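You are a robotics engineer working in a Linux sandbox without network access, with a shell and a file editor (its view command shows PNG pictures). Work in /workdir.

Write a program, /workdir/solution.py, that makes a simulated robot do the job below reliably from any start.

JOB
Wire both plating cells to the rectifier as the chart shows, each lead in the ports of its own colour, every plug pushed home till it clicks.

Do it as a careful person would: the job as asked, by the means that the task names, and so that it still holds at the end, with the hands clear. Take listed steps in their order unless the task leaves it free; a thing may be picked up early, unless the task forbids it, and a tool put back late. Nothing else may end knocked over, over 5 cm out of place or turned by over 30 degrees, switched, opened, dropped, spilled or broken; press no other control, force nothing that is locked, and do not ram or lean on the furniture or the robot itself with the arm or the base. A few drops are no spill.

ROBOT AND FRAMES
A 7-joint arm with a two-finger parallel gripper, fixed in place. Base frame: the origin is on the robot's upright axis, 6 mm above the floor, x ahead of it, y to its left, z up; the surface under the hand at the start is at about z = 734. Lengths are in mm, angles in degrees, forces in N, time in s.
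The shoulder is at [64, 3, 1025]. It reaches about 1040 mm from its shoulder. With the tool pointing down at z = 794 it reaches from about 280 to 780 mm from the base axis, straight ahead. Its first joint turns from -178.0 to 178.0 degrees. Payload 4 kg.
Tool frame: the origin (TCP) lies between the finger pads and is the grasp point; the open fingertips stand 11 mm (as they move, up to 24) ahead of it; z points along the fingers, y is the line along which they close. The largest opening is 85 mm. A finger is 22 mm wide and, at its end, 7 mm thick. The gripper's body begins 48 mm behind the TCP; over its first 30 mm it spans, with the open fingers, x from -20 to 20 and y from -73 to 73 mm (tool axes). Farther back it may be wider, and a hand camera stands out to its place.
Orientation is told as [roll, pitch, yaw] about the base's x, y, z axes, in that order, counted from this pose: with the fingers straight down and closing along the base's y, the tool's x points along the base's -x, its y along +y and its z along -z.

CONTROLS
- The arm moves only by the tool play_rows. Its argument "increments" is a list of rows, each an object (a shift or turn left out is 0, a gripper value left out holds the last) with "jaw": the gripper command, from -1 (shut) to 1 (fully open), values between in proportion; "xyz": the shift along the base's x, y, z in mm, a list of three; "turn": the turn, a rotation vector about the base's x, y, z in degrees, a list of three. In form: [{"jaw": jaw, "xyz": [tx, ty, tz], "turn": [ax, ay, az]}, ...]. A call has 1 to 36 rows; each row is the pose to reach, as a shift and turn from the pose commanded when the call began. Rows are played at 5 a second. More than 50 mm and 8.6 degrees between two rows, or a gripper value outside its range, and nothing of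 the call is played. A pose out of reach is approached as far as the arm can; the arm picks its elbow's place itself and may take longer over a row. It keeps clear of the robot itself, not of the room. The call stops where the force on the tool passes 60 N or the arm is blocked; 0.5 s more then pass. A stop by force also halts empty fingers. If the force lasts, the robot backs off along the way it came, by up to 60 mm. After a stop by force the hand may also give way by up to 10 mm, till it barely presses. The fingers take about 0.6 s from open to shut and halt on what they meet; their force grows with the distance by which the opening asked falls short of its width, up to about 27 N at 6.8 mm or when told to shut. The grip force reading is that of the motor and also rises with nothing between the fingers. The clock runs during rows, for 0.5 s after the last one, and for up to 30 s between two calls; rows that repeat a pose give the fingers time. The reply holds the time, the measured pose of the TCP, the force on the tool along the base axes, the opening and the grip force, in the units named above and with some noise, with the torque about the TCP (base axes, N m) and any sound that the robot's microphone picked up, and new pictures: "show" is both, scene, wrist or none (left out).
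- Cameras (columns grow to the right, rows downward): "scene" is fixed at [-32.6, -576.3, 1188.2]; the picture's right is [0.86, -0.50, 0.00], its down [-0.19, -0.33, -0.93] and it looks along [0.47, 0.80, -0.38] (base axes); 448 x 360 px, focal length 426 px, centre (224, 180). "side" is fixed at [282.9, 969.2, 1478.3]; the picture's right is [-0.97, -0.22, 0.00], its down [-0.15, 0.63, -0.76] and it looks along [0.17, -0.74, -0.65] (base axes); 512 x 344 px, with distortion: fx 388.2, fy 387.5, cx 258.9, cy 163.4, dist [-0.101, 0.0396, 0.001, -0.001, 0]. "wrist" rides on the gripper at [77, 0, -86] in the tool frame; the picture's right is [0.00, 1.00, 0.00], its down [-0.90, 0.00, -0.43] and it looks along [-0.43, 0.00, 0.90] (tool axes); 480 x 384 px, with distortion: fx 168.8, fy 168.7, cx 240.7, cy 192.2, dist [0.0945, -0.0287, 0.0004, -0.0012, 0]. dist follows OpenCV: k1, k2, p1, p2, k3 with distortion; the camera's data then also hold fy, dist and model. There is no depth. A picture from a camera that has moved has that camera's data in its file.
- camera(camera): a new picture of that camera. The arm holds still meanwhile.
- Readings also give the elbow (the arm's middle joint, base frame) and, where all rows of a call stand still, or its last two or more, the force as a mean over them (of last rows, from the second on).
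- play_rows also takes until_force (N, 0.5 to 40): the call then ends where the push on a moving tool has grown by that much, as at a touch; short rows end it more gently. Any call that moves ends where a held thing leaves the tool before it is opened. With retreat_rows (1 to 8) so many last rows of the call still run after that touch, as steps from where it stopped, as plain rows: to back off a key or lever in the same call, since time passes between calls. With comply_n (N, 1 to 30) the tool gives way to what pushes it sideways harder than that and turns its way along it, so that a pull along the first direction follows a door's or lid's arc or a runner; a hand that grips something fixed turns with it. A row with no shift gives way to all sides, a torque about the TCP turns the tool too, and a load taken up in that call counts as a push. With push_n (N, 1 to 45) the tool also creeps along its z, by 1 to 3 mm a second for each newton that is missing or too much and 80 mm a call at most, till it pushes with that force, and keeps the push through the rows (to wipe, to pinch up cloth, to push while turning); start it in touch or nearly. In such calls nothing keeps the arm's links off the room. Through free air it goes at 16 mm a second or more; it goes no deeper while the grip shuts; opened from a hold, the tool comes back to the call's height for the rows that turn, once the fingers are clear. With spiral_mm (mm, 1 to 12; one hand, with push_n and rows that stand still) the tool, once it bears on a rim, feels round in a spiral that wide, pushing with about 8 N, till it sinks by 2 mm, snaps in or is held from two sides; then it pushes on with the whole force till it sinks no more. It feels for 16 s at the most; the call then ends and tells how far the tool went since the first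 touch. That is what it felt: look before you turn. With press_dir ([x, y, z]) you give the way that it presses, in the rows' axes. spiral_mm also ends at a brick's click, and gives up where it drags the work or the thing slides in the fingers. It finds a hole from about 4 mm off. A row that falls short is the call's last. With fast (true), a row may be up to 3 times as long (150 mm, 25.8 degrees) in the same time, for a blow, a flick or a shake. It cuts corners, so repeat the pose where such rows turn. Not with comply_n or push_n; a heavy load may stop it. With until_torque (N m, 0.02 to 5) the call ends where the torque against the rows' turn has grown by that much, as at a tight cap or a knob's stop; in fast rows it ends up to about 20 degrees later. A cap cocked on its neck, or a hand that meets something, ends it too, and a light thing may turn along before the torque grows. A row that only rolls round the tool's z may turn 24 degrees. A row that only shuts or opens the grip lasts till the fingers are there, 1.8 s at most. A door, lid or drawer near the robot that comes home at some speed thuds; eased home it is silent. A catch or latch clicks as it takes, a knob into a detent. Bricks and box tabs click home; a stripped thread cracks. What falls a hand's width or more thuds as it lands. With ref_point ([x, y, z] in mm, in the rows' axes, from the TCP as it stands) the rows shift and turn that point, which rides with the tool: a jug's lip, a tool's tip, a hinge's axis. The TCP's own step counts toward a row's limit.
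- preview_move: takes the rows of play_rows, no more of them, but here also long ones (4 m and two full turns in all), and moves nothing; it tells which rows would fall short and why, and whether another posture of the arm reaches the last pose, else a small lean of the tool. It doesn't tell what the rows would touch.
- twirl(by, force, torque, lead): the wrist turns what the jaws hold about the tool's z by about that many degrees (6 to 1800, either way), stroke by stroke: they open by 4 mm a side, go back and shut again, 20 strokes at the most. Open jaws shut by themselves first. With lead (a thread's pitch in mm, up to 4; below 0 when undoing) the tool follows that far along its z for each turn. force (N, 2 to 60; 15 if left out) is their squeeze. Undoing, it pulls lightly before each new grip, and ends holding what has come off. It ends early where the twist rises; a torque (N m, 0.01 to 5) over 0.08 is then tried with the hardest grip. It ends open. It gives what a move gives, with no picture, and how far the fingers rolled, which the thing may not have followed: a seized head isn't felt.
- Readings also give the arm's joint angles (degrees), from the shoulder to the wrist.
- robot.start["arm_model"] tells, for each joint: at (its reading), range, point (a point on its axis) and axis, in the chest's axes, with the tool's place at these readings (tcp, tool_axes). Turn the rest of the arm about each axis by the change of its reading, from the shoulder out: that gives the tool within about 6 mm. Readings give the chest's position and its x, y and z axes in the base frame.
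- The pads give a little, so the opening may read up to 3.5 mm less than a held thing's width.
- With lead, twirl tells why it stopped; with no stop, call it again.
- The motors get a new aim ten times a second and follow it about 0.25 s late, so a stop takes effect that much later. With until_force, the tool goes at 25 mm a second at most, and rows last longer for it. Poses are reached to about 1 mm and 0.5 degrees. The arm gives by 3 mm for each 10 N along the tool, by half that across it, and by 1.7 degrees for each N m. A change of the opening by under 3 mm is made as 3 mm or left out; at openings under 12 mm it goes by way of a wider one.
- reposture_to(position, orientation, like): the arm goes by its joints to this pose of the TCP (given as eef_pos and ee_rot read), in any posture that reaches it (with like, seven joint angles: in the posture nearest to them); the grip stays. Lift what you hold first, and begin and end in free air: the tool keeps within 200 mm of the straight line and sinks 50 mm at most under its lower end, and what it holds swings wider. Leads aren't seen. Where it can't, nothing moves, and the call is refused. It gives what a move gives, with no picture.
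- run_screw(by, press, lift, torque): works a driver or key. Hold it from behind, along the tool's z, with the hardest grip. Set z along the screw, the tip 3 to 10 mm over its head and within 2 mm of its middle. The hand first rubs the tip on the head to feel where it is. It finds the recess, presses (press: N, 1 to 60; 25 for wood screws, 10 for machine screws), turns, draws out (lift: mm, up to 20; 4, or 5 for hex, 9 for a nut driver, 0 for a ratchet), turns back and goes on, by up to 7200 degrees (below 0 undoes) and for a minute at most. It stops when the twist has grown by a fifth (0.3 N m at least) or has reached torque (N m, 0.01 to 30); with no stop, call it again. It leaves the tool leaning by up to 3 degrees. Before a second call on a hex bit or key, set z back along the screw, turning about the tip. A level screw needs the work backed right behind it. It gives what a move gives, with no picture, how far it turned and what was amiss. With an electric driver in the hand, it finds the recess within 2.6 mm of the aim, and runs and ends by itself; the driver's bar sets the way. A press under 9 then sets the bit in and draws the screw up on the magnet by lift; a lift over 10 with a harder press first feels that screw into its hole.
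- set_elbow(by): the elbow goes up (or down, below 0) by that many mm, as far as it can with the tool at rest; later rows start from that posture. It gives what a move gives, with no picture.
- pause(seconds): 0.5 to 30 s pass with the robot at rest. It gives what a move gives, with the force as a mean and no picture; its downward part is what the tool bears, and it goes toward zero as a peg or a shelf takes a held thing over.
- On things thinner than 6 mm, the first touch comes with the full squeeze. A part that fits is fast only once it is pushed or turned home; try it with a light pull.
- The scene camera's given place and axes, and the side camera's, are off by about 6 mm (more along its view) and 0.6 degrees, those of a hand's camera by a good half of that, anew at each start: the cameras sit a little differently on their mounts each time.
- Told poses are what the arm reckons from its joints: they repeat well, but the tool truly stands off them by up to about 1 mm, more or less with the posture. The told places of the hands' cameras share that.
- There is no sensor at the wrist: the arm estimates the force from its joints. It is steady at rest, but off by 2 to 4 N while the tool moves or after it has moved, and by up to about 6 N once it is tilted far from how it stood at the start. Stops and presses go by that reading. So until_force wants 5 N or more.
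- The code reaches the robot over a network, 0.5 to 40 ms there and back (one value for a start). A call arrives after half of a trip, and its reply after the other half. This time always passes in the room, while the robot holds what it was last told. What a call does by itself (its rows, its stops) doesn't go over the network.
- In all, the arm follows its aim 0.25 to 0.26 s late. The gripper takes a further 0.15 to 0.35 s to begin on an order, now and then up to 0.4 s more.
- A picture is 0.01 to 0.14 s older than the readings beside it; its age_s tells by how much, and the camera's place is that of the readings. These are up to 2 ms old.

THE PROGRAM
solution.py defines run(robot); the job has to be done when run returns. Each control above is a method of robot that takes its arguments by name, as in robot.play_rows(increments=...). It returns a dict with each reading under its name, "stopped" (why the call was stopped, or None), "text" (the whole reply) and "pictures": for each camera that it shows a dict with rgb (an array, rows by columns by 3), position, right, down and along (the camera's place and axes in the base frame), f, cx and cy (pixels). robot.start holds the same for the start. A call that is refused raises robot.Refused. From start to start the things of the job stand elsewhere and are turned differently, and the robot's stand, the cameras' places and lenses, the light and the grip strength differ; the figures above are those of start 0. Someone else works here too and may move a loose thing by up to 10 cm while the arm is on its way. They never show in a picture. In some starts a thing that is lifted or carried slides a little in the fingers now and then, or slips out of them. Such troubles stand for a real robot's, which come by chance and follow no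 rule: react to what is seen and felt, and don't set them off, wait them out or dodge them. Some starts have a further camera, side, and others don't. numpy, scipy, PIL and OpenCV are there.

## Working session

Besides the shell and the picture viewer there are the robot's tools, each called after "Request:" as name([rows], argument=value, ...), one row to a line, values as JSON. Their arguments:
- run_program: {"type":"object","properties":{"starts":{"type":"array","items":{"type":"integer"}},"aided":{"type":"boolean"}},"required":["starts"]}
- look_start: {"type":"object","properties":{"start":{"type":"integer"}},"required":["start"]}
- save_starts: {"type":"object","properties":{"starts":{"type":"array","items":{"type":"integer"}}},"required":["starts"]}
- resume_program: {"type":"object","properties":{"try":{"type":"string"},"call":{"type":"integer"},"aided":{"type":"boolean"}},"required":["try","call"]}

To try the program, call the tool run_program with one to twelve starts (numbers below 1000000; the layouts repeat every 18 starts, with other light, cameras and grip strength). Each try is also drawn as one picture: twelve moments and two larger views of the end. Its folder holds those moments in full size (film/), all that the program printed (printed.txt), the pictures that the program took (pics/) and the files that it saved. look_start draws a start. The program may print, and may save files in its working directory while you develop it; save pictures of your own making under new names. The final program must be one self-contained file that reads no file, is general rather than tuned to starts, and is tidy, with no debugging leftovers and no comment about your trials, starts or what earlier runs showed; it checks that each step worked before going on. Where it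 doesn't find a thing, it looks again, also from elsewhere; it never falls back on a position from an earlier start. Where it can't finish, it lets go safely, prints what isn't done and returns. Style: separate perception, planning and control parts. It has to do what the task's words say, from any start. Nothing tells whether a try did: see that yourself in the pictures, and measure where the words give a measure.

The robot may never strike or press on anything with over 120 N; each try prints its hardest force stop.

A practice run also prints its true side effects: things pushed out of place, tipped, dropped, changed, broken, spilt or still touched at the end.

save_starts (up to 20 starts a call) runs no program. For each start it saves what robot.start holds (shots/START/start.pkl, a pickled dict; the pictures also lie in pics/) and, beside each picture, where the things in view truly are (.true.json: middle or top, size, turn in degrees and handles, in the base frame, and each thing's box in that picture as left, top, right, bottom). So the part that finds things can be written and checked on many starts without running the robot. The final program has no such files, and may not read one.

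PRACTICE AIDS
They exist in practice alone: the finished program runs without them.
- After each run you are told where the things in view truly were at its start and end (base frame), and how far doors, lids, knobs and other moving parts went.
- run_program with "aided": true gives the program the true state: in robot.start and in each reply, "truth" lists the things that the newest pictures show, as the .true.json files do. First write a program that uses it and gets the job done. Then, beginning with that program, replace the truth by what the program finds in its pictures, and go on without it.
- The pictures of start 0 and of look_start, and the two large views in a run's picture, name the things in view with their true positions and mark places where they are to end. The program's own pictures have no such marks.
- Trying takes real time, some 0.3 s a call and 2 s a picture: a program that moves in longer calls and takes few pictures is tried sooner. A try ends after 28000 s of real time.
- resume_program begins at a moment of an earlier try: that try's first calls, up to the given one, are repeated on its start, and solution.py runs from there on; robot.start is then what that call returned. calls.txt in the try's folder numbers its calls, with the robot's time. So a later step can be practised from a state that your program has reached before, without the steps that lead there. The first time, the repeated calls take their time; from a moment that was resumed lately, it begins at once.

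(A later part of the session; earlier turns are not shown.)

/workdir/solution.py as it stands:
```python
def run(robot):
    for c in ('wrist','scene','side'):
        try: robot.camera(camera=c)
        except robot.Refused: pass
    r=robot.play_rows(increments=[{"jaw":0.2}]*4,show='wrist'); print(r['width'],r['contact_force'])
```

```bash
cd /workdir && ls && wc -l src/*.py && cat mk.sh && cat src/00_head.py src/10_models.py src/20_view.py
```

```text
__pycache__
calib.pkl
dev.py
exp
held.py
mk.sh
mont.py
pics
runs
shots
solution.py
src
start0
steps.py
t1.py
t2.py
t3.py
t4.py
tr.sh
util.py
v
   20 src/00_head.py
  202 src/10_models.py
  105 src/20_view.py
  171 src/30_panels.py
  225 src/40_leads.py
  243 src/50_planning.py
  101 src/60_arm.py
  132 src/65_hand.py
  112 src/70_job.py
 1311 total
#!/bin/sh
cd /workdir; cat src/*.py exp/harness.py > solution.py; echo "_MOST=${1:-22}" >> solution.py; python -m py_compile solution.py
"""Wire both plating cells to the rectifier.

The chart joins each rectifier channel to the cell of the same metal, red port to
red port, black to black and yellow to yellow.  The program finds the panels and the
leads with the hand camera, takes one plug at a time, pushes it in until it clicks,
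and looks over the bench again before every next step.

Parts: models, perception, planning, control, the job.  Units: mm, degrees, N.
The bench frame has its origin on the bench top below the middle of the rectifier's
panel, with x into the panel, y to the left and z up.
"""
import itertools
from dataclasses import dataclass, field

import cv2
import numpy as np
from scipy import ndimage
from scipy.optimize import least_squares, minimize
from scipy.spatial.transform import Rotation


# ======================================================================================
# Models: sizes of the things and of the hand, and a little geometry
# ======================================================================================

COLOURS = ("red", "black", "yellow")
ROUGH_BENCH_Z = 740.0              # base frame; only to aim the first pictures

PORT_HEIGHT = 40.0
PORT_RADIUS = 12.0
RECTIFIER_PORTS = (-110.0, -70.0, -30.0, 30.0, 70.0, 110.0)
CELL_PORTS = (-44.0, 0.0, 44.0)
CELL_SEARCH_AT = (-80.0, 260.0)    # where beside the rectifier the search for a cell begins
# Boxes (low corner, high corner), from the foot of the panel's middle.
RECTIFIER_BOXES = (((0, -135, 0), (120, 135, 116)),)
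CELL_BOXES = (((0, -74, 0), (112, 74, 71)), ((24, -66, 0), (112, 66, 137)),
              ((45, -66, 0), (118, 66, 174)), ((42, -92, 0), (70, 92, 4)))

# A plug's frame: origin in the middle of its body, x towards the pin.
PLUG_HALF_LENGTH = 15.0
PLUG_HALF_WIDTH = 7.0
PIN_TIP = 31.0
PLUG_TAIL = -25.0                  # end of the sleeve, where the cord comes out
CORD_LENGTH = 360.0
CORD_RADIUS = 2.0

TOOL_DOWN = np.diag([-1.0, 1.0, -1.0])
CAMERA_IN_TOOL = np.array([77.0, 0.0, -86.0])
CAMERA_LEAN = 25.5                 # between the hand camera's axis and the fingers
FINGER_REACH = 24.3                # fingertips ahead of the TCP when nearly shut
OPEN_FINGERTIP = (11.0, -1.8, 7.2)  # the corner that the camera sees; y counts from half the opening
FINGER_HALF_WIDTH = 11.0
FINGER_THICKNESS = 7.5
WRIST_BEHIND_TCP = 309.5
FULL_OPENING = 85.0
UP = np.array([0.0, 0.0, 1.0])


def wrap(angle):
    return (angle + 180.0) % 360.0 - 180.0


def ahead(yaw):
    """Level unit vector(s) of a heading."""
    yaw = np.radians(yaw)
    return np.stack([np.cos(yaw), np.sin(yaw), np.zeros_like(yaw)], axis=-1)


def bearing(vector):
    return float(np.degrees(np.arctan2(vector[1], vector[0])))


def about_z(yaw):
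    return Rotation.from_euler("z", yaw, degrees=True).as_matrix()


def grid(xs, ys, zs):
    """All combinations of the coordinates, without the axes that hold only one value."""
    return np.stack(np.meshgrid(xs, ys, zs, indexing="ij"), axis=-1).squeeze().astype(float)


def corners(low, high):
    return np.array(list(itertools.product(*zip(low, high))), float)


@dataclass
class Frame:
    """An upright frame within another one."""
    origin: np.ndarray
    yaw: float = 0.0

    def outward(self, points):
        return np.asarray(points, float) @ about_z(self.yaw).T + self.origin

    def inward(self, points):
        return (np.asarray(points, float) - self.origin) @ about_z(self.yaw)


@dataclass
class Pose:
    """The hand: its TCP, its heading, and how far the fingers lean forward from straight down."""
    tcp: np.ndarray
    yaw: float = 0.0
    lean: float = 0.0

    @classmethod
    def with_camera_at(cls, place, yaw, lean):
        return cls(np.asarray(place, float) - cls(UP, yaw, lean).axes @ CAMERA_IN_TOOL, yaw, lean)

    @classmethod
    def looking_at(cls, target, distance, yaw, lean):
        slant = np.radians(lean + CAMERA_LEAN)
        sight = np.sin(slant) * ahead(yaw) - np.cos(slant) * UP
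        return cls.with_camera_at(target - distance * sight, yaw, lean)

    @property
    def axes(self):
        return Rotation.from_euler("yz", [-self.lean, self.yaw], degrees=True).as_matrix() @ TOOL_DOWN

    def shifted(self, by):
        return Pose(self.tcp + by, self.yaw, self.lean)

    def at_height(self, z):
        return self.shifted((z - self.tcp[2]) * UP)

    def towards(self, other, part):
        return Pose(self.tcp + part * (other.tcp - self.tcp), self.yaw + part * (other.yaw - self.yaw),
                    self.lean + part * (other.lean - self.lean))

    def steps_to(self, other, shift, turn):
        """Evenly spaced poses up to the other one, no farther apart than the shift and turn."""
        count = max(np.linalg.norm(other.tcp - self.tcp) / shift,
                    np.hypot(other.yaw - self.yaw, other.lean - self.lean) / turn, 1.0)
        count = int(np.ceil(count))
        return [self.towards(other, (k + 1) / count) for k in range(count)]


@dataclass(eq=False)
class Port:
    place: np.ndarray
    colour: str
    metal: str
    unit: str
    wired: bool = False

    def __str__(self):
        return f"{self.colour} port of the {self.metal} {self.unit}"

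    @property
    def seat(self):
        """Frame of a plug that is home in this port."""
        return Frame(self.place - PLUG_HALF_LENGTH * ahead(0.0))


@dataclass(eq=False)
class Unit:
    """The rectifier or a cell, placed by the foot of its panel's middle."""
    foot: np.ndarray
    offsets: tuple
    shape: tuple

    @property
    def port_places(self):
        return self.foot + grid([0.0], self.offsets, [PORT_HEIGHT])

    @property
    def boxes(self):
        return [(self.foot + low, self.foot + high) for low, high in self.shape]


@dataclass
class Bench:
    """What is known of the work place."""
    frame: Frame                                                       # within the base frame
    mount: np.ndarray = field(default_factory=lambda: np.zeros(6))     # the hand camera's error
    units: list = field(default_factory=list)
    ports: list = field(default_factory=list)

    @property
    def boxes(self):
        return [box for unit in self.units for box in unit.boxes]

    def mate(self, port):
        """The port that the chart joins this one to."""
        return next(p for p in self.ports if p is not port and (p.colour, p.metal) == (port.colour, port.metal))


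@dataclass(eq=False)
class Plug:
    """One end of a lead: loose on the bench, or home in a port."""
    colour: str
    frame: Frame
    score: float = 1.0             # how surely it was seen
    port: Port = None
    partner: "Plug" = None
    cord: np.ndarray = None        # points along the cord, from this plug on

    @property
    def place(self):
        return self.frame.origin

    @property
    def tail(self):
        return self.frame.outward([PLUG_TAIL, 0.0, 0.0])


@dataclass
class Grip:
    """How the fingers take something that lies along a frame's x, at the height of a plug's axis."""
    lean: float
    along: float                   # the pads' middle
    above_bench: float             # the fingers' lowest corner
    opening: float

    def pose(self, frame):
        lean = np.radians(self.lean)
        rise = self.above_bench + FINGER_REACH * np.cos(lean) + FINGER_HALF_WIDTH * np.sin(lean) - PLUG_HALF_WIDTH
        return Pose(frame.outward([self.along - rise * np.tan(lean), 0.0, rise]), frame.yaw, self.lean)


class Trouble(Exception):
    """A step did not work."""

# ======================================================================================
# Perception
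# ======================================================================================

class View:
    """A picture of the hand camera, white-balanced, that can be read at bench-frame points."""

    def __init__(self, picture, bench, tool, opening):
        self.picture, self.bench, self.tool, self.opening = picture, bench, tool, opening
        rgb = picture["rgb"].astype(np.float32)
        upper = rgb[:rgb.shape[0] // 2].reshape(-1, 3) + 1.0
        tint = np.median(upper / upper.mean(axis=1, keepdims=True), axis=0)
        self.rgb = rgb / (tint * np.median(upper))
        self.told_axes = np.array([picture["right"], picture["down"], picture["along"]], float)
        self.free = self._beside_hand()

    @property
    def place(self):
        told = np.asarray(self.picture["position"], float)
        return self.bench.frame.inward(told + self.bench.mount[:3] @ self.told_axes)

    def project(self, points):
        error = Rotation.from_rotvec(self.bench.mount[3:], degrees=True).as_matrix()
        axes = error @ self.told_axes @ about_z(self.bench.frame.yaw)
        return self._lens((np.asarray(points, float) - self.place) @ axes.T)

    def from_tool(self, points):
        tcp, axes = self.tool
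        return self.bench.frame.inward(tcp + np.asarray(points, float) @ axes.T)

    def project_from_tool(self, points):
        return self.project(self.from_tool(points))

    def _lens(self, points):
        camera = self.picture
        depth = np.maximum(points[..., 2], 1e-3)
        x, y = points[..., 0] / depth, points[..., 1] / depth
        shrink = 2.0 / np.maximum(np.hypot(x, y), 2.0)     # the lens model holds only near the picture
        x, y = x * shrink, y * shrink
        k1, k2, p1, p2, k3 = camera.get("dist", np.zeros(5))
        r2 = x * x + y * y
        gain = 1.0 + r2 * (k1 + r2 * (k2 + r2 * k3))
        u = x * gain + 2 * p1 * x * y + p2 * (r2 + 2 * x * x)
        v = y * gain + 2 * p2 * x * y + p1 * (r2 + 2 * y * y)
        grow = 1.0 / np.maximum(shrink, 0.05)
        return np.stack([camera["f"] * u * grow + camera["cx"] - 0.5,
                         camera.get("fy", camera["f"]) * v * grow + camera["cy"] - 0.5], axis=-1)

    def _beside_hand(self):
        """Mask of the pixels that the hand itself does not cover."""
        free = np.ones(self.rgb.shape[:2], np.float32)
        gap, tip = self.opening / 2, FINGER_REACH - 13.3 * (self.opening / FULL_OPENING) ** 2.7
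        parts = [corners((-14, gap - 4, tip - 40), (13, gap + 12, tip + 2)),
                 np.vstack([corners((-16, gap - 4, tip - 45), (17, gap + 22, tip - 30)),
                            corners((-20, gap + 20, tip - 56), (17, gap + 36, tip - 44)),
                            corners((-22, 2, -80), (21, 74, -68))]),
                 corners((-22, 0, -80), (22, 30, -58))]
        for part, side in itertools.product(parts, (1, -1)):
            blank_out(free, self.project_from_tool(part * [1, side, 1]))
        return free

    def beside(self, boxes, margin):
        """Mask of the pixels that neither the hand nor the boxes cover."""
        free = self.free.copy()
        for low, high in boxes:
            spans = [np.linspace(a - margin, b + margin, 5) for a, b in zip(low, high)]
            blank_out(free, self.project(grid(*spans)))
        return free

    def read(self, points, *images):
        """Values of each image at a two-dimensional array of points."""
        pixels = self.project(points).astype(np.float32)
        return [cv2.remap(image, pixels, None, cv2.INTER_LINEAR) for image in images]


def blank_out(mask, pixels):
    cv2.fillConvexPoly(mask, cv2.convexHull(pixels.reshape(-1, 2).round().astype(np.int32)), 0.0)


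def ramp(values, low, high):
    return np.clip((values - low) / (high - low), 0.0, 1.0).astype(np.float32)


def hues(rgb):
    """How red, how yellow and how blue the colours are, each from 0 to 1."""
    r, g, b = np.moveaxis(rgb, -1, 0)
    top = rgb.max(axis=-1) + 0.08
    red = ramp((r - g) / top, 0.12, 0.42) * ramp((r - 2 * g + b) / top, 0.0, 0.12)
    yellow = ramp((g - b) / top, 0.10, 0.40) * ramp((r - b) / top, 0.05, 0.2)
    blue = ramp((b - r) / top, 0.10, 0.22)
    return red, yellow, blue


def turned_grid(reach, yaw, step=1.0):
    """Coordinates along and across a heading, for a square filter kernel."""
    span = np.arange(-reach, reach + step / 2, step)
    return np.moveaxis(Frame(np.zeros(3), yaw).inward(grid(span, span, [0.0]))[..., :2], -1, 0)


def mean_over(image, region):
    """For each cell, the image's mean over the region laid around it."""
    kernel = region.astype(np.float32)
    return cv2.filter2D(image, -1, kernel / kernel.sum(), borderType=cv2.BORDER_CONSTANT)
```

```bash
cd /workdir && cat src/40_leads.py
```

```text
# ---- The leads -----------------------------------------------------------------------

CORD_STEP = 5.0
LOST_LEAD_COST = 80.0


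def lead_colours(view, width):
    """For each pixel, how much it looks like each of the COLOURS and like brass; dark counts up to that width."""
    rgb = cv2.GaussianBlur(view.rgb, (0, 0), 0.5)
    red, yellow, _ = hues(rgb)
    size = 2 * int(width / 2 * view.picture["f"] / view.place[2]) + 5
    light = rgb.max(axis=-1)
    ground = cv2.morphologyEx(cv2.GaussianBlur(light, (0, 0), 1.0), cv2.MORPH_CLOSE,
                              cv2.getStructuringElement(cv2.MORPH_ELLIPSE, (size, size)))
    grey = ramp((light - rgb.min(axis=-1)) / (light + 0.08), 0.32, 0.16)
    brass = ramp((rgb[..., :2].min(axis=-1) - rgb[..., 2]) / (light + 0.08), 0.02, 0.2)
    return np.dstack([red, ramp(light / (ground + 1e-3), 0.9, 0.62) * grey, yellow, brass])


def lead_evidence(view):
    return view, lead_colours(view, 32.0), view.beside(view.bench.boxes, 3.0)


class LeadMap:
    """The bench seen from above: where the views agree on a lead's colour, and at what height."""

    CELL = 2.0
    XS, YS = np.arange(-600.0, 80.0, CELL), np.arange(-640.0, 640.0, CELL)
    HEIGHTS = CORD_RADIUS + np.arange(-40.0, 61.0, 5.0)

    def __init__(self, views):
        self.views = views
        self.plane = grid(self.XS, self.YS, [0.0])
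        self.evidence = [lead_evidence(view) for view in views]
        self.plugs = self._layer([self._flattened(*each) for each in self.evidence], PLUG_HALF_WIDTH, 0.0)
        flats = [self._flattened(view, lead_colours(view, 8.0), seen) for view, _, seen in self.evidence]
        layers = np.array([self._layer(flats, z, 0.0 if z == CORD_RADIUS else 0.8) for z in self.HEIGHTS])
        self.cords, self.heights = layers.max(axis=0), self.HEIGHTS[layers.argmax(axis=0)]

    def _flattened(self, view, colours, seen):
        """A view laid onto the bench top: its weighted colours, and the weight."""
        colours, seen = view.read(self.plane, colours, seen)
        weight = seen * (view.place[2] / np.linalg.norm(self.plane - view.place, axis=-1)) ** 3
        return (np.dstack([np.sqrt(colours), np.ones_like(seen)]) * weight[..., None]).astype(np.float32)

    def _layer(self, flats, z, doubt):
        """The views' vote at one height; the doubt is the part of the strongest vote that is left out."""
        votes = []
        for view, flat in zip(self.views, flats):
            scale = 1.0 - z / view.place[2]
            row, column = (1.0 - scale) * self._cells(view.place)
            votes.append(cv2.warpAffine(flat, np.array([[scale, 0, column], [0, scale, row]]), flat.shape[1::-1]))
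        total, left_out = np.sum(votes, axis=0), doubt * np.max(votes, axis=0)[..., :-1]
        return ((total[..., :-1] - left_out) / (total[..., -1:] - left_out + 0.03 + 0.2 * doubt)) ** 2

    def _cells(self, points):
        return np.moveaxis((points[..., :2] - [self.XS[0], self.YS[0]]) / self.CELL, -1, 0)

    def read(self, layer, colour, points):
        return ndimage.map_coordinates(layer[..., COLOURS.index(colour)], self._cells(points), order=1)


def plug_like_spots(lead_map, colour, count):
    """Frames of the blobs that look most like a plug's body, with a cord at one end and a pin at the other."""
    image, brass = lead_map.plugs[..., COLOURS.index(colour)], lead_map.plugs[..., -1]
    yaws, scores = np.arange(-180.0, 180.0, 10.0), []
    for yaw in yaws:
        along, across = turned_grid(56, yaw, lead_map.CELL)
        across = np.abs(across)
        body = (np.abs(along) < PLUG_HALF_LENGTH - 1) & (across < PLUG_HALF_WIDTH - 1)
        shoulders = (np.abs(np.abs(along) - PLUG_HALF_LENGTH - 11) < 5) & (np.abs(across - 8) < 3)
        flanks = (np.abs(along) < PLUG_HALF_LENGTH) & (np.abs(across - PLUG_HALF_WIDTH - 7) < 2)
        cord, beyond = (np.abs(along + 27) < 10) & (across < 2), (np.abs(along - 32) < 10) & (across < 2)
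        parts = ((body, 1.0), (shoulders, -0.7), (flanks, -0.4), (cord, 0.2), (beyond, -0.2))
        kernel = sum(weight * part / part.sum() for part, weight in parts)
        pin = mean_over(brass, (np.abs(along - PIN_TIP + 8) < 5) & (across < 2))
        scores.append(cv2.filter2D(image, -1, kernel.astype(np.float32)) * (0.6 + 0.4 * np.sqrt(pin.clip(0.0))))
    score, which = np.max(scores, axis=0), np.argmax(scores, axis=0)
    spots = []
    while len(spots) < count and score.max() > 0.15:
        cell = np.unravel_index(score.argmax(), score.shape)
        spots.append(Frame(lead_map.plane[cell] + PLUG_HALF_WIDTH * UP, yaws[which[cell]]))
        score[(np.abs(spots[-1].inward(lead_map.plane)[..., :2]) < [27, 12]).all(axis=-1)] = 0.0
    return spots


def depth_inside(outline, pixels):
    """How far the pixels lie inside the convex hull of the outline's points."""
    hull = outline[cv2.convexHull(outline.astype(np.float32), returnPoints=False).ravel()]
    edges = np.roll(hull, -1, axis=0) - hull
    normals = edges[:, ::-1] * [-1, 1] / (np.linalg.norm(edges, axis=1, keepdims=True) + 1e-9)
    return (pixels @ normals.T - (hull * normals).sum(axis=1)).min(axis=1)


class Silhouette:
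    """The pixels around a plug in one view, to be compared with the plug's shape."""

    BODY = corners((-PLUG_HALF_LENGTH, -6.7, -6.5), (PLUG_HALF_LENGTH, 6.7, 6.5))
    SLEEVE = np.vstack([corners((-15, -4, -3), (-14, 4, 3)), corners((PLUG_TAIL - 8, -2, -2), (PLUG_TAIL, 2, 1))])
    PIN = corners((PLUG_HALF_LENGTH, -2, -1.5), (PIN_TIP - 1, 2, 1.5))
    SURROUNDINGS = corners((PLUG_TAIL - 6, -13, -8), (PIN_TIP + 4, 13, 8))

    def __init__(self, view, colours, seen, colour, frame):
        self.view = view
        outline = view.project(frame.outward(self.SURROUNDINGS))
        low, high = np.clip([outline.min(axis=0), outline.max(axis=0) + 1], 0, seen.shape[::-1]).astype(int)
        rows, columns = np.mgrid[low[1]:high[1], low[0]:high[0]].reshape(2, -1)
        pixels, values = np.column_stack([columns, rows]), colours[rows, columns]
        covered = sum(values[:, COLOURS.index(other)] for other in ("red", "yellow") if other != colour) > 0.5
        near_pin = depth_inside(view.project(frame.outward(self.PIN)), pixels) > -3
        keep = (seen[rows, columns] > 0) & (near_pin | ~covered) & (depth_inside(outline, pixels) > 0)
        self.pixels, self.own, self.brass = pixels[keep], values[keep, COLOURS.index(colour)], values[keep, -1]
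        self.outside_weight = 0.5 if colour == "black" else 1.0      # shadows are as dark as a black plug

    def shape(self, frame):
        """For each pixel, how far it shows the plug's plastic, its pin, and what lies around them."""
        body, sleeve, pin = (0.5 + 0.5 * np.tanh(depth_inside(self.view.project(frame.outward(part)), self.pixels))
                             for part in (self.BODY, self.SLEEVE, self.PIN))
        plastic = np.maximum(body, sleeve)
        return plastic, pin * (1.0 - plastic), (1.0 - pin) * (1.0 - plastic)

    def misfit(self, frame):
        plastic, pin, around = self.shape(frame)
        return plastic @ (1.0 - self.own) + self.outside_weight * around @ self.own - 2.0 * pin @ (self.brass - 0.3)


def fit_plug(evidence, colour, frame):
    """The plug lying near a frame, fitted to (view, colours, seen) of some views, with a score up to 1."""
    def moved(x):
        return Frame(frame.outward([x[0], x[1], 0.0]), wrap(frame.yaw + 3.0 * x[2]))

    for _ in range(2):
        patches = [Silhouette(*each, colour, frame) for each in evidence]
        patches = [patch for patch in patches if len(patch.own) > 100]
        patches = sorted(patches, key=lambda patch: np.linalg.norm(patch.view.place - frame.origin))[:3]
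        if not patches:
            return Plug(colour, frame, 0.0)
        fit = minimize(lambda x: sum(patch.misfit(moved(x)) for patch in patches) + 0.1 * x @ x, np.zeros(3),
                       method="Nelder-Mead", options={"initial_simplex": 2.0 * np.eye(4, 3), "xatol": 0.15, "fatol": 1})
        frame = moved(fit.x)
    own, brass = np.concatenate([(patch.own, patch.brass) for patch in patches], axis=1)
    plastic, pin, around = np.concatenate([patch.shape(frame) for patch in patches], axis=1) ** 4
    contrast = own @ plastic / (plastic.sum() + 5.0) - own @ around / (around.sum() + 5.0)
    return Plug(colour, frame, contrast * (0.5 + 0.5 * ramp(brass @ pin / (pin.sum() + 0.1), 0.05, 0.3)))


def trace_cord(lead_map, plug, others):
    """Follow the cord from a plug by a beam search over smooth curves.

    Returns {plug reached, or None for an open end: (cost, points)}.
    """
    turns = np.array([0.0, -5.0, 5.0, -11.0, 11.0, -19.0, 19.0, -30.0, 30.0])
    places, yaws, costs = plug.tail[None], np.array([plug.frame.yaw + 180.0]), np.zeros(1)
    history, ends = [], {}

    def path(index):
        points = []
        for layer, parents in reversed(history):
            points.append(layer[index])
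            index = parents[index]
        return np.array([plug.tail, *reversed(points)])

    for length in np.arange(CORD_STEP, 1.1 * CORD_LENGTH, CORD_STEP):
        yaws = (yaws[:, None] + turns).ravel()
        places = np.repeat(places, len(turns), axis=0) + CORD_STEP * ahead(yaws)
        support = lead_map.read(lead_map.cords, plug.colour, places)
        costs = (costs[:, None] + (turns / 35.0) ** 2).ravel() + (1.0 - support) ** 3
        order = np.argsort(costs)
        keys = np.round(np.column_stack([places[order, :2] / 2.5, yaws[order] % 360 / 10])) @ [1e5, 1e2, 1]
        keep = order[np.sort(np.unique(keys, return_index=True)[1])[:1500]]
        places, yaws, costs = places[keep], yaws[keep], costs[keep]
        history.append((places, keep // len(turns)))
        if length == CORD_LENGTH:
            ends[None] = costs[0], path(0)
        for other in others if length > 0.7 * CORD_LENGTH else []:
            totals = (costs + (np.linalg.norm((places - other.tail)[:, :2], axis=1) / 4.0) ** 2
                      + (wrap(yaws - other.frame.yaw) / 25.0) ** 2 + ((length - CORD_LENGTH) / 20.0) ** 2)
            if other not in ends or totals.min() < ends[other][0]:
                ends[other] = totals.min(), path(totals.argmin())
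    return ends


def gaps_between(points, others):
    """Level distances from each point to each of the others."""
    return np.linalg.norm(points[:, None, :2] - others[None, :, :2], axis=-1)


def find_leads(lead_map, colour, wired):
    """The leads of a colour that best explain the map, as pairs of plugs; wired are the ports that hold one.

    A plug that is only inferred from its cord gets the score 0.
    """
    plugs = [Plug(colour, port.seat, port=port) for port in wired]
    for spot in plug_like_spots(lead_map, colour, 7 - len(wired) if len(wired) < 4 else 0):
        fits = [fit_plug(lead_map.evidence, colour, Frame(spot.origin, spot.yaw + flip)) for flip in (0.0, 180.0)]
        plugs += [fit for fit in fits if fit.score > max(0.2, max(f.score for f in fits) - 0.12)]
    options = []
    for plug in plugs:
        apart = [other for other in plugs if np.linalg.norm(other.place - plug.place) > 11.0]
        for other, (cost, cord) in trace_cord(lead_map, plug, apart).items():
            doubt = 2.0 - plug.score - (other.score if other else 0.25)
            options.append((cost + 40.0 * doubt, [end for end in (plug, other) if end], cord))
    options = [option for option in options if option[0] < LOST_LEAD_COST]

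    def total_cost(choice):
        cost = sum(option[0] for option in choice) + LOST_LEAD_COST * (2 - len(choice))
        ends = [end for option in choice for end in option[1]]
        if any(np.linalg.norm(a.place - b.place) < 11.0 for a, b in itertools.combinations(ends, 2)):
            return np.inf
        if len(choice) == 2:
            cost += (gaps_between(choice[0][2], choice[1][2]).min(axis=1) < 3.0).sum()
        return cost + LOST_LEAD_COST * (len(wired) - sum(end.port is not None for end in ends))

    leads = []
    for _, ends, cord in min((c for n in range(3) for c in itertools.combinations(options, n)), key=total_cost):
        if len(ends) == 1:
            yaw = bearing(cord[-1] - cord[-3])
            ends.append(Plug(colour, Frame(np.array([*cord[-1, :2], PLUG_HALF_WIDTH]) - PLUG_TAIL * ahead(yaw), yaw), 0.0))
        cord[:, 2] = ndimage.median_filter(lead_map.read(lead_map.heights, colour, cord), 7)
        first, second = ends
        first.partner, first.cord, second.partner, second.cord = second, cord, first, cord[::-1]
        leads.append((first, second))
    return leads
```

```bash
cd /workdir && cat src/50_planning.py
```

```text
# ======================================================================================
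# Planning
# ======================================================================================

CARRY_HEIGHT = 62.0                # of a held plug's axis: above the plugs that are home
LOOK_HEIGHT = 60.0                 # above a grip, for the last look
STAND_OFF = 12.0                   # of the pin before its port
GRIPS = (*[Grip(lean, along, 1.2, 24.0) for along in (-4.0, -9.0) for lean in (20.0, 12.0, 28.0, 36.0)],
         Grip(10.0, -3.0, 5.0, 24.0), Grip(10.0, -9.0, 5.0, 24.0))       # the best first


# ---- Room for the hand ---------------------------------------------------------------

def hand_points(opening):
    """Tool-frame points that fill the hand's outline."""
    gap = opening / 2
    parts = (((-11, gap + 8, -12), (11, FINGER_REACH)), ((-15, gap + 18, -22), (15, -12)),
             ((-20, gap + 33, -35), (20, -20)), ((-20, 60, -55), (20, -35)), ((-20, 70, -103), (20, -55)),
             ((-38, 38, -220), (38, -85)), ((-57, 20, -122), (-35, -85)), ((40, 22, -125), (98, -80)),
             ((0, 46, -165), (80, -145)))
    boxes = [((x0, -half, z0), (x1, half, z1)) for (x0, half, z0), (x1, z1) in parts]
    return np.vstack([grid(*[np.linspace(a, b, int((b - a) / 14) + 2) for a, b in zip(*box)]).reshape(-1, 3)
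                      for box in boxes])


def distance_to_boxes(points, boxes):
    low, high = np.swapaxes(boxes, 0, 1)
    outside = np.maximum(np.maximum(low - points[:, None], points[:, None] - high), 0.0)
    return float(np.sqrt((outside ** 2).sum(axis=-1).min()))


class Room:
    """Where the hand can go: the arm's reach, and the fixed things in the way."""

    HAND = hand_points(24.0)

    def __init__(self, bench, shoulder):
        self.bench, self.shoulder = bench, shoulder
        size = np.array([PLUG_HALF_LENGTH - PLUG_TAIL, PLUG_HALF_WIDTH, PLUG_HALF_WIDTH])
        self.boxes = bench.boxes + [((port.place - size) * [1, 1, 0], port.place + size * [0, 1, 1])
                                    for port in bench.ports if port.wired]

    def reaches(self, pose):
        wrist = pose.tcp - WRIST_BEHIND_TCP * pose.axes[:, 2] - self.shoulder
        return 275.0 < np.linalg.norm(wrist) < 700.0 and abs(pose.yaw - bearing(wrist)) < 115.0

    def clearance(self, pose, held=np.zeros((0, 3))):
        return distance_to_boxes(pose.tcp + np.vstack([self.HAND, held]) @ pose.axes.T, self.boxes)

    def clearance_along(self, waypoints, held=np.zeros((0, 3))):
        return min(self.clearance(pose, held) for a, b in zip(waypoints, waypoints[1:])
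                   for pose in a.steps_to(b, 15.0, 10.0))

    def admits(self, pose):
        """Whether the hand can come down to this pose from above."""
        return self.reaches(pose) and self.reaches(pose.shifted(LOOK_HEIGHT * UP)) and self.clearance(pose) > 4.0

    def viewpoint(self, target, distance, yaw, lean):
        """A pose within reach that looks at the target, as near to the given heading and lean as may be."""
        changes = sorted(itertools.product(range(-60, 61, 10), range(-24, 37, 3)), key=lambda c: abs(c[0]) + 2 * abs(c[1]))
        poses = (Pose.looking_at(np.asarray(target, float), distance, yaw + turn, lean + tilt) for turn, tilt in changes)
        return next((pose for pose in poses if self.reaches(pose) and self.clearance(pose) > 15.0), None)

    def way_over(self, start, end):
        """Waypoints for the empty hand, high enough to pass over everything."""
        for height in range(85, 260, 25):
            way = [pose.at_height(max(pose.tcp[2], height)) for pose in (start, end)]
            if self.clearance_along(way) >= 15.0:
                break
        return [*way, end]

    def way_round(self, start, end, held):
        """Waypoints for carrying a plug low over the bench, round the cells."""
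        def in_lane(pose, x):
            return pose.shifted(min(x - pose.tcp[0], 0.0) * ahead(0.0))

        def cost(way):
            length = sum(np.linalg.norm(a.tcp - b.tcp) for a, b in zip(way, way[1:]))
            short = sum(not self.reaches(pose) for a, b in zip(way, way[1:]) for pose in a.steps_to(b, 40.0, 20.0))
            return length - 100.0 * min(self.clearance_along(way, held), 10.0) + 500.0 * short

        ways = [[start, end]] + [[start, in_lane(start, x), in_lane(end, x), end] for x in (-110.0, -150.0, -190.0)]
        return min(ways, key=cost)[1:]


# ---- Taking hold ---------------------------------------------------------------------

def lead_outline(plug):
    """Points on the top of a plug, and of its half of the cord."""
    body = plug.frame.outward(grid(np.arange(-15.0, 16.0, 5.0), [-5.0, 5.0], [PLUG_HALF_WIDTH]).reshape(-1, 3))
    ends = plug.frame.outward(grid([-20.0, 20.0, 25.0, 29.0], [0.0], [CORD_RADIUS]))
    return np.vstack([body, ends, plug.cord[:len(plug.cord) // 2 + 1] + CORD_RADIUS * UP])


def intrusion(grip, frame, things):
    """How deep the points reach into the space that the fingers need for a grip; 0 if they keep clear."""
    x, y, z = frame.inward(things).T
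    lean = np.radians(grip.lean)
    heel = grip.along - FINGER_HALF_WIDTH / np.cos(lean)
    sole = grip.above_bench + np.clip(x - heel - 4.0, 0.0, 22.0) * np.tan(lean)
    depth = np.minimum(FINGER_HALF_WIDTH + 5.0 - np.abs(x - grip.along),
                       grip.opening / 2 + FINGER_THICKNESS + 4.0 - np.abs(y))
    on_top = (np.abs(y) < PLUG_HALF_WIDTH) | (z + frame.origin[2] > sole)
    return float(depth[on_top].max(initial=0.0))


def free_grip(plug, plugs, room):
    """The best grip that takes the plug and nothing else, or None."""
    things = np.vstack([plug.cord[12:] + CORD_RADIUS * UP, *[lead_outline(p) for p in plugs if p is not plug]])
    return next((grip for grip in GRIPS if plug.score > 0.45 and intrusion(grip, plug.frame, things) < 1.5
                 and room.admits(grip.pose(plug.frame))), None)


# ---- What to do next -----------------------------------------------------------------

@dataclass
class PlugIn:
    """Take a plug and push it into a port."""
    plug: Plug
    port: Port
    grip: Grip


@dataclass
class Tug:
    """Pinch a cord and draw its plug to where it can be taken."""
    plug: Plug
    pinch: Pose
    end: Pose


def cord_turning(cord):
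    """How far a cord turns to the left from end to end."""
    headings = np.unwrap([bearing(piece) for piece in np.diff(cord, axis=0)], period=360.0)
    return headings[-1] - headings[0]


def wired_loop(ports):
    """About where a cord will lie between two ports."""
    a, b = (port.seat.outward([PLUG_TAIL, 0.0, 0.0]) for port in ports)
    t = np.linspace(0.0, 1.0, 40)[:, None]
    for bulge in range(40, 400, 10):
        curve = a + t * t * (3 - 2 * t) * (b - a) - 3 * t * (1 - t) * bulge * ahead(0.0)
        if np.linalg.norm(np.diff(curve, axis=0), axis=1).sum() > 0.95 * CORD_LENGTH:
            break
    return curve


def allot_ports(leads, bench):
    """For each loose lead, a port for each plug: on its own side, and without a twist in the cord."""
    allotted = []
    for colour in COLOURS:
        loose = [lead for lead in leads if lead[0].colour == colour and not (lead[0].port or lead[1].port)]
        circuits = [sorted((port, bench.mate(port)), key=lambda p: p.place[1]) for port in bench.ports
                    if (port.colour, port.unit) == (colour, "cell") and not (port.wired or bench.mate(port).wired)]
        matchings = [list(zip(a, b)) for a in itertools.permutations(loose) for b in itertools.permutations(circuits)]
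        for lead, ports in min(matchings, key=lambda pairs: sum(
                sum(plug.place[1] - port.place[1] for plug, port in zip(*pair)) ** 2 for pair in pairs)):
            turning = cord_turning(lead[0].cord) + lead[0].frame.yaw - lead[1].frame.yaw
            allotted.append(dict(zip(lead if turning < 0 else lead[::-1], ports)))
    return allotted


def first_plug_cost(plug, ports, plugs, room):
    """How awkward it is to begin a lead with this plug: hard to take, or led across its partner."""
    outward = np.sign(ports[plug].place[1] - ports[plug.partner].place[1])
    crossing = ramp(outward * (plug.partner.place[1] - ports[plug].place[1]), -120.0, 40.0)
    grip = free_grip(plug, plugs, room)
    return 2.0 * crossing + (0.05 * GRIPS.index(grip) if grip else 3.0)


def hindrance(first, later, room):
    """How awkward it is to wire one lead before another: the other lies in its way, or will lie under it."""
    in_way = sum(free_grip(plug, [*first, *later], room) is None and free_grip(plug, first, room) is not None
                 for plug in first)
    gaps = gaps_between(np.array([plug.place for plug in later]), wired_loop(first.values())).min(axis=1)
    return 2.0 * in_way + np.exp(-(gaps / 35.0) ** 2).sum()


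def next_target(leads, room):
    """The plug and port to go on with: the other end of a lead that is begun, else the handiest lead."""
    plugs = [plug for lead in leads for plug in lead]
    for plug in plugs:
        if plug.partner.port and not plug.port and not room.bench.mate(plug.partner.port).wired:
            return plug, room.bench.mate(plug.partner.port)
    allotted = allot_ports(leads, room.bench)
    if not allotted:
        raise Trouble("no lead was found for the empty ports")
    starts = [min(((first_plug_cost(p, ports, plugs, room), p) for p in ports), key=lambda s: s[0]) for ports in allotted]
    pairs = {(i, j): hindrance(allotted[i], allotted[j], room) for i, j in itertools.permutations(range(len(allotted)), 2)}
    best = min(itertools.permutations(range(len(allotted))),
               key=lambda order: starts[order[0]][0] + sum(map(pairs.get, itertools.combinations(order, 2))))[0]
    return starts[best][1], allotted[best][starts[best][1]]


def plan_tug(plug, plugs, room):
    """A pinch on the plug's cord and a pull that brings the plug into the open, pointing at the panels."""
    others = np.vstack([lead_outline(p) for p in plugs if p is not plug and p is not plug.partner]
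                       or [np.full((1, 3), 1e4)])
    options = []
    for index in range(2, len(plug.cord) // 2, 2):
        frame = Frame(np.array([*plug.cord[index, :2], PLUG_HALF_WIDTH]), bearing(plug.cord[index - 2] - plug.cord[index + 2]))
        things = np.vstack([others, lead_outline(plug.partner)[:-8], plug.cord[index + 8:] + CORD_RADIUS * UP])
        pinches = [(Grip(lean, 0.0, 0.3, 16.0), Frame(frame.origin, wrap(frame.yaw + flip)))
                   for lean in (0.0, 10.0, 25.0) for flip in sorted((0.0, 180.0), key=lambda f: abs(wrap(frame.yaw + f)))]
        pinch = next((grip.pose(at) for grip, at in pinches
                      if intrusion(grip, at, things) < 1.0 and room.admits(grip.pose(at))), None)
        if pinch:
            options += pulls(plug, index, pinch, things, room)
        if len({id(option[1].pinch) for option in options}) >= 3:
            break
    for _, tug in sorted(options, key=lambda option: option[0]):
        if room.admits(tug.end) and room.clearance_along([tug.pinch, tug.end]) > 4.0:
            return tug
    raise Trouble(f"a {plug.colour} plug lies where it cannot be taken")


def pulls(plug, index, pinch, things, room):
    """(cost, tug) for the pulls from a pinch; near the plug the cord is stiff enough to turn it too."""
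    free_length, back = index * CORD_STEP, ahead(bearing(plug.cord[index] - plug.place))
    turn = np.clip(-plug.frame.yaw, -100.0, 100.0) if free_length <= 50.0 else 0.0
    options = []
    for distance, heading in itertools.product((50.0, 80.0, 110.0, 150.0), np.arange(0.0, 360.0, 15.0)):
        end = Pose(pinch.tcp + distance * ahead(heading), pinch.yaw + turn, pinch.lean)
        lands = Frame(end.tcp, turn).outward(plug.place - pinch.tcp)
        if plug.partner.port and np.linalg.norm(end.tcp - plug.partner.tail) > 0.85 * CORD_LENGTH - free_length:
            continue
        crowded = ramp(gaps_between(lands[None], things).min(), 50.0, 15.0)
        cornered = ramp(distance_to_boxes(lands[None], room.boxes), 75.0, 20.0)
        remote = ramp(-lands[0], 270.0, 360.0) + ramp(abs(lands[1]), 380.0, 560.0)
        pushed = (1.0 - ahead(heading) @ back) * (0.4 + free_length / 40.0)
        options.append((2.0 * crowded + 3.0 * (cornered + remote) + pushed + (distance + free_length) / 200.0,
                        Tug(plug, pinch, end)))
    return options


def plan_step(leads, room):
    plugs = [plug for lead in leads for plug in lead]
    plug, port = next_target(leads, room)
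    grip = free_grip(plug, plugs, room)
    return PlugIn(plug, port, grip) if grip else plan_tug(plug, plugs, room)
```

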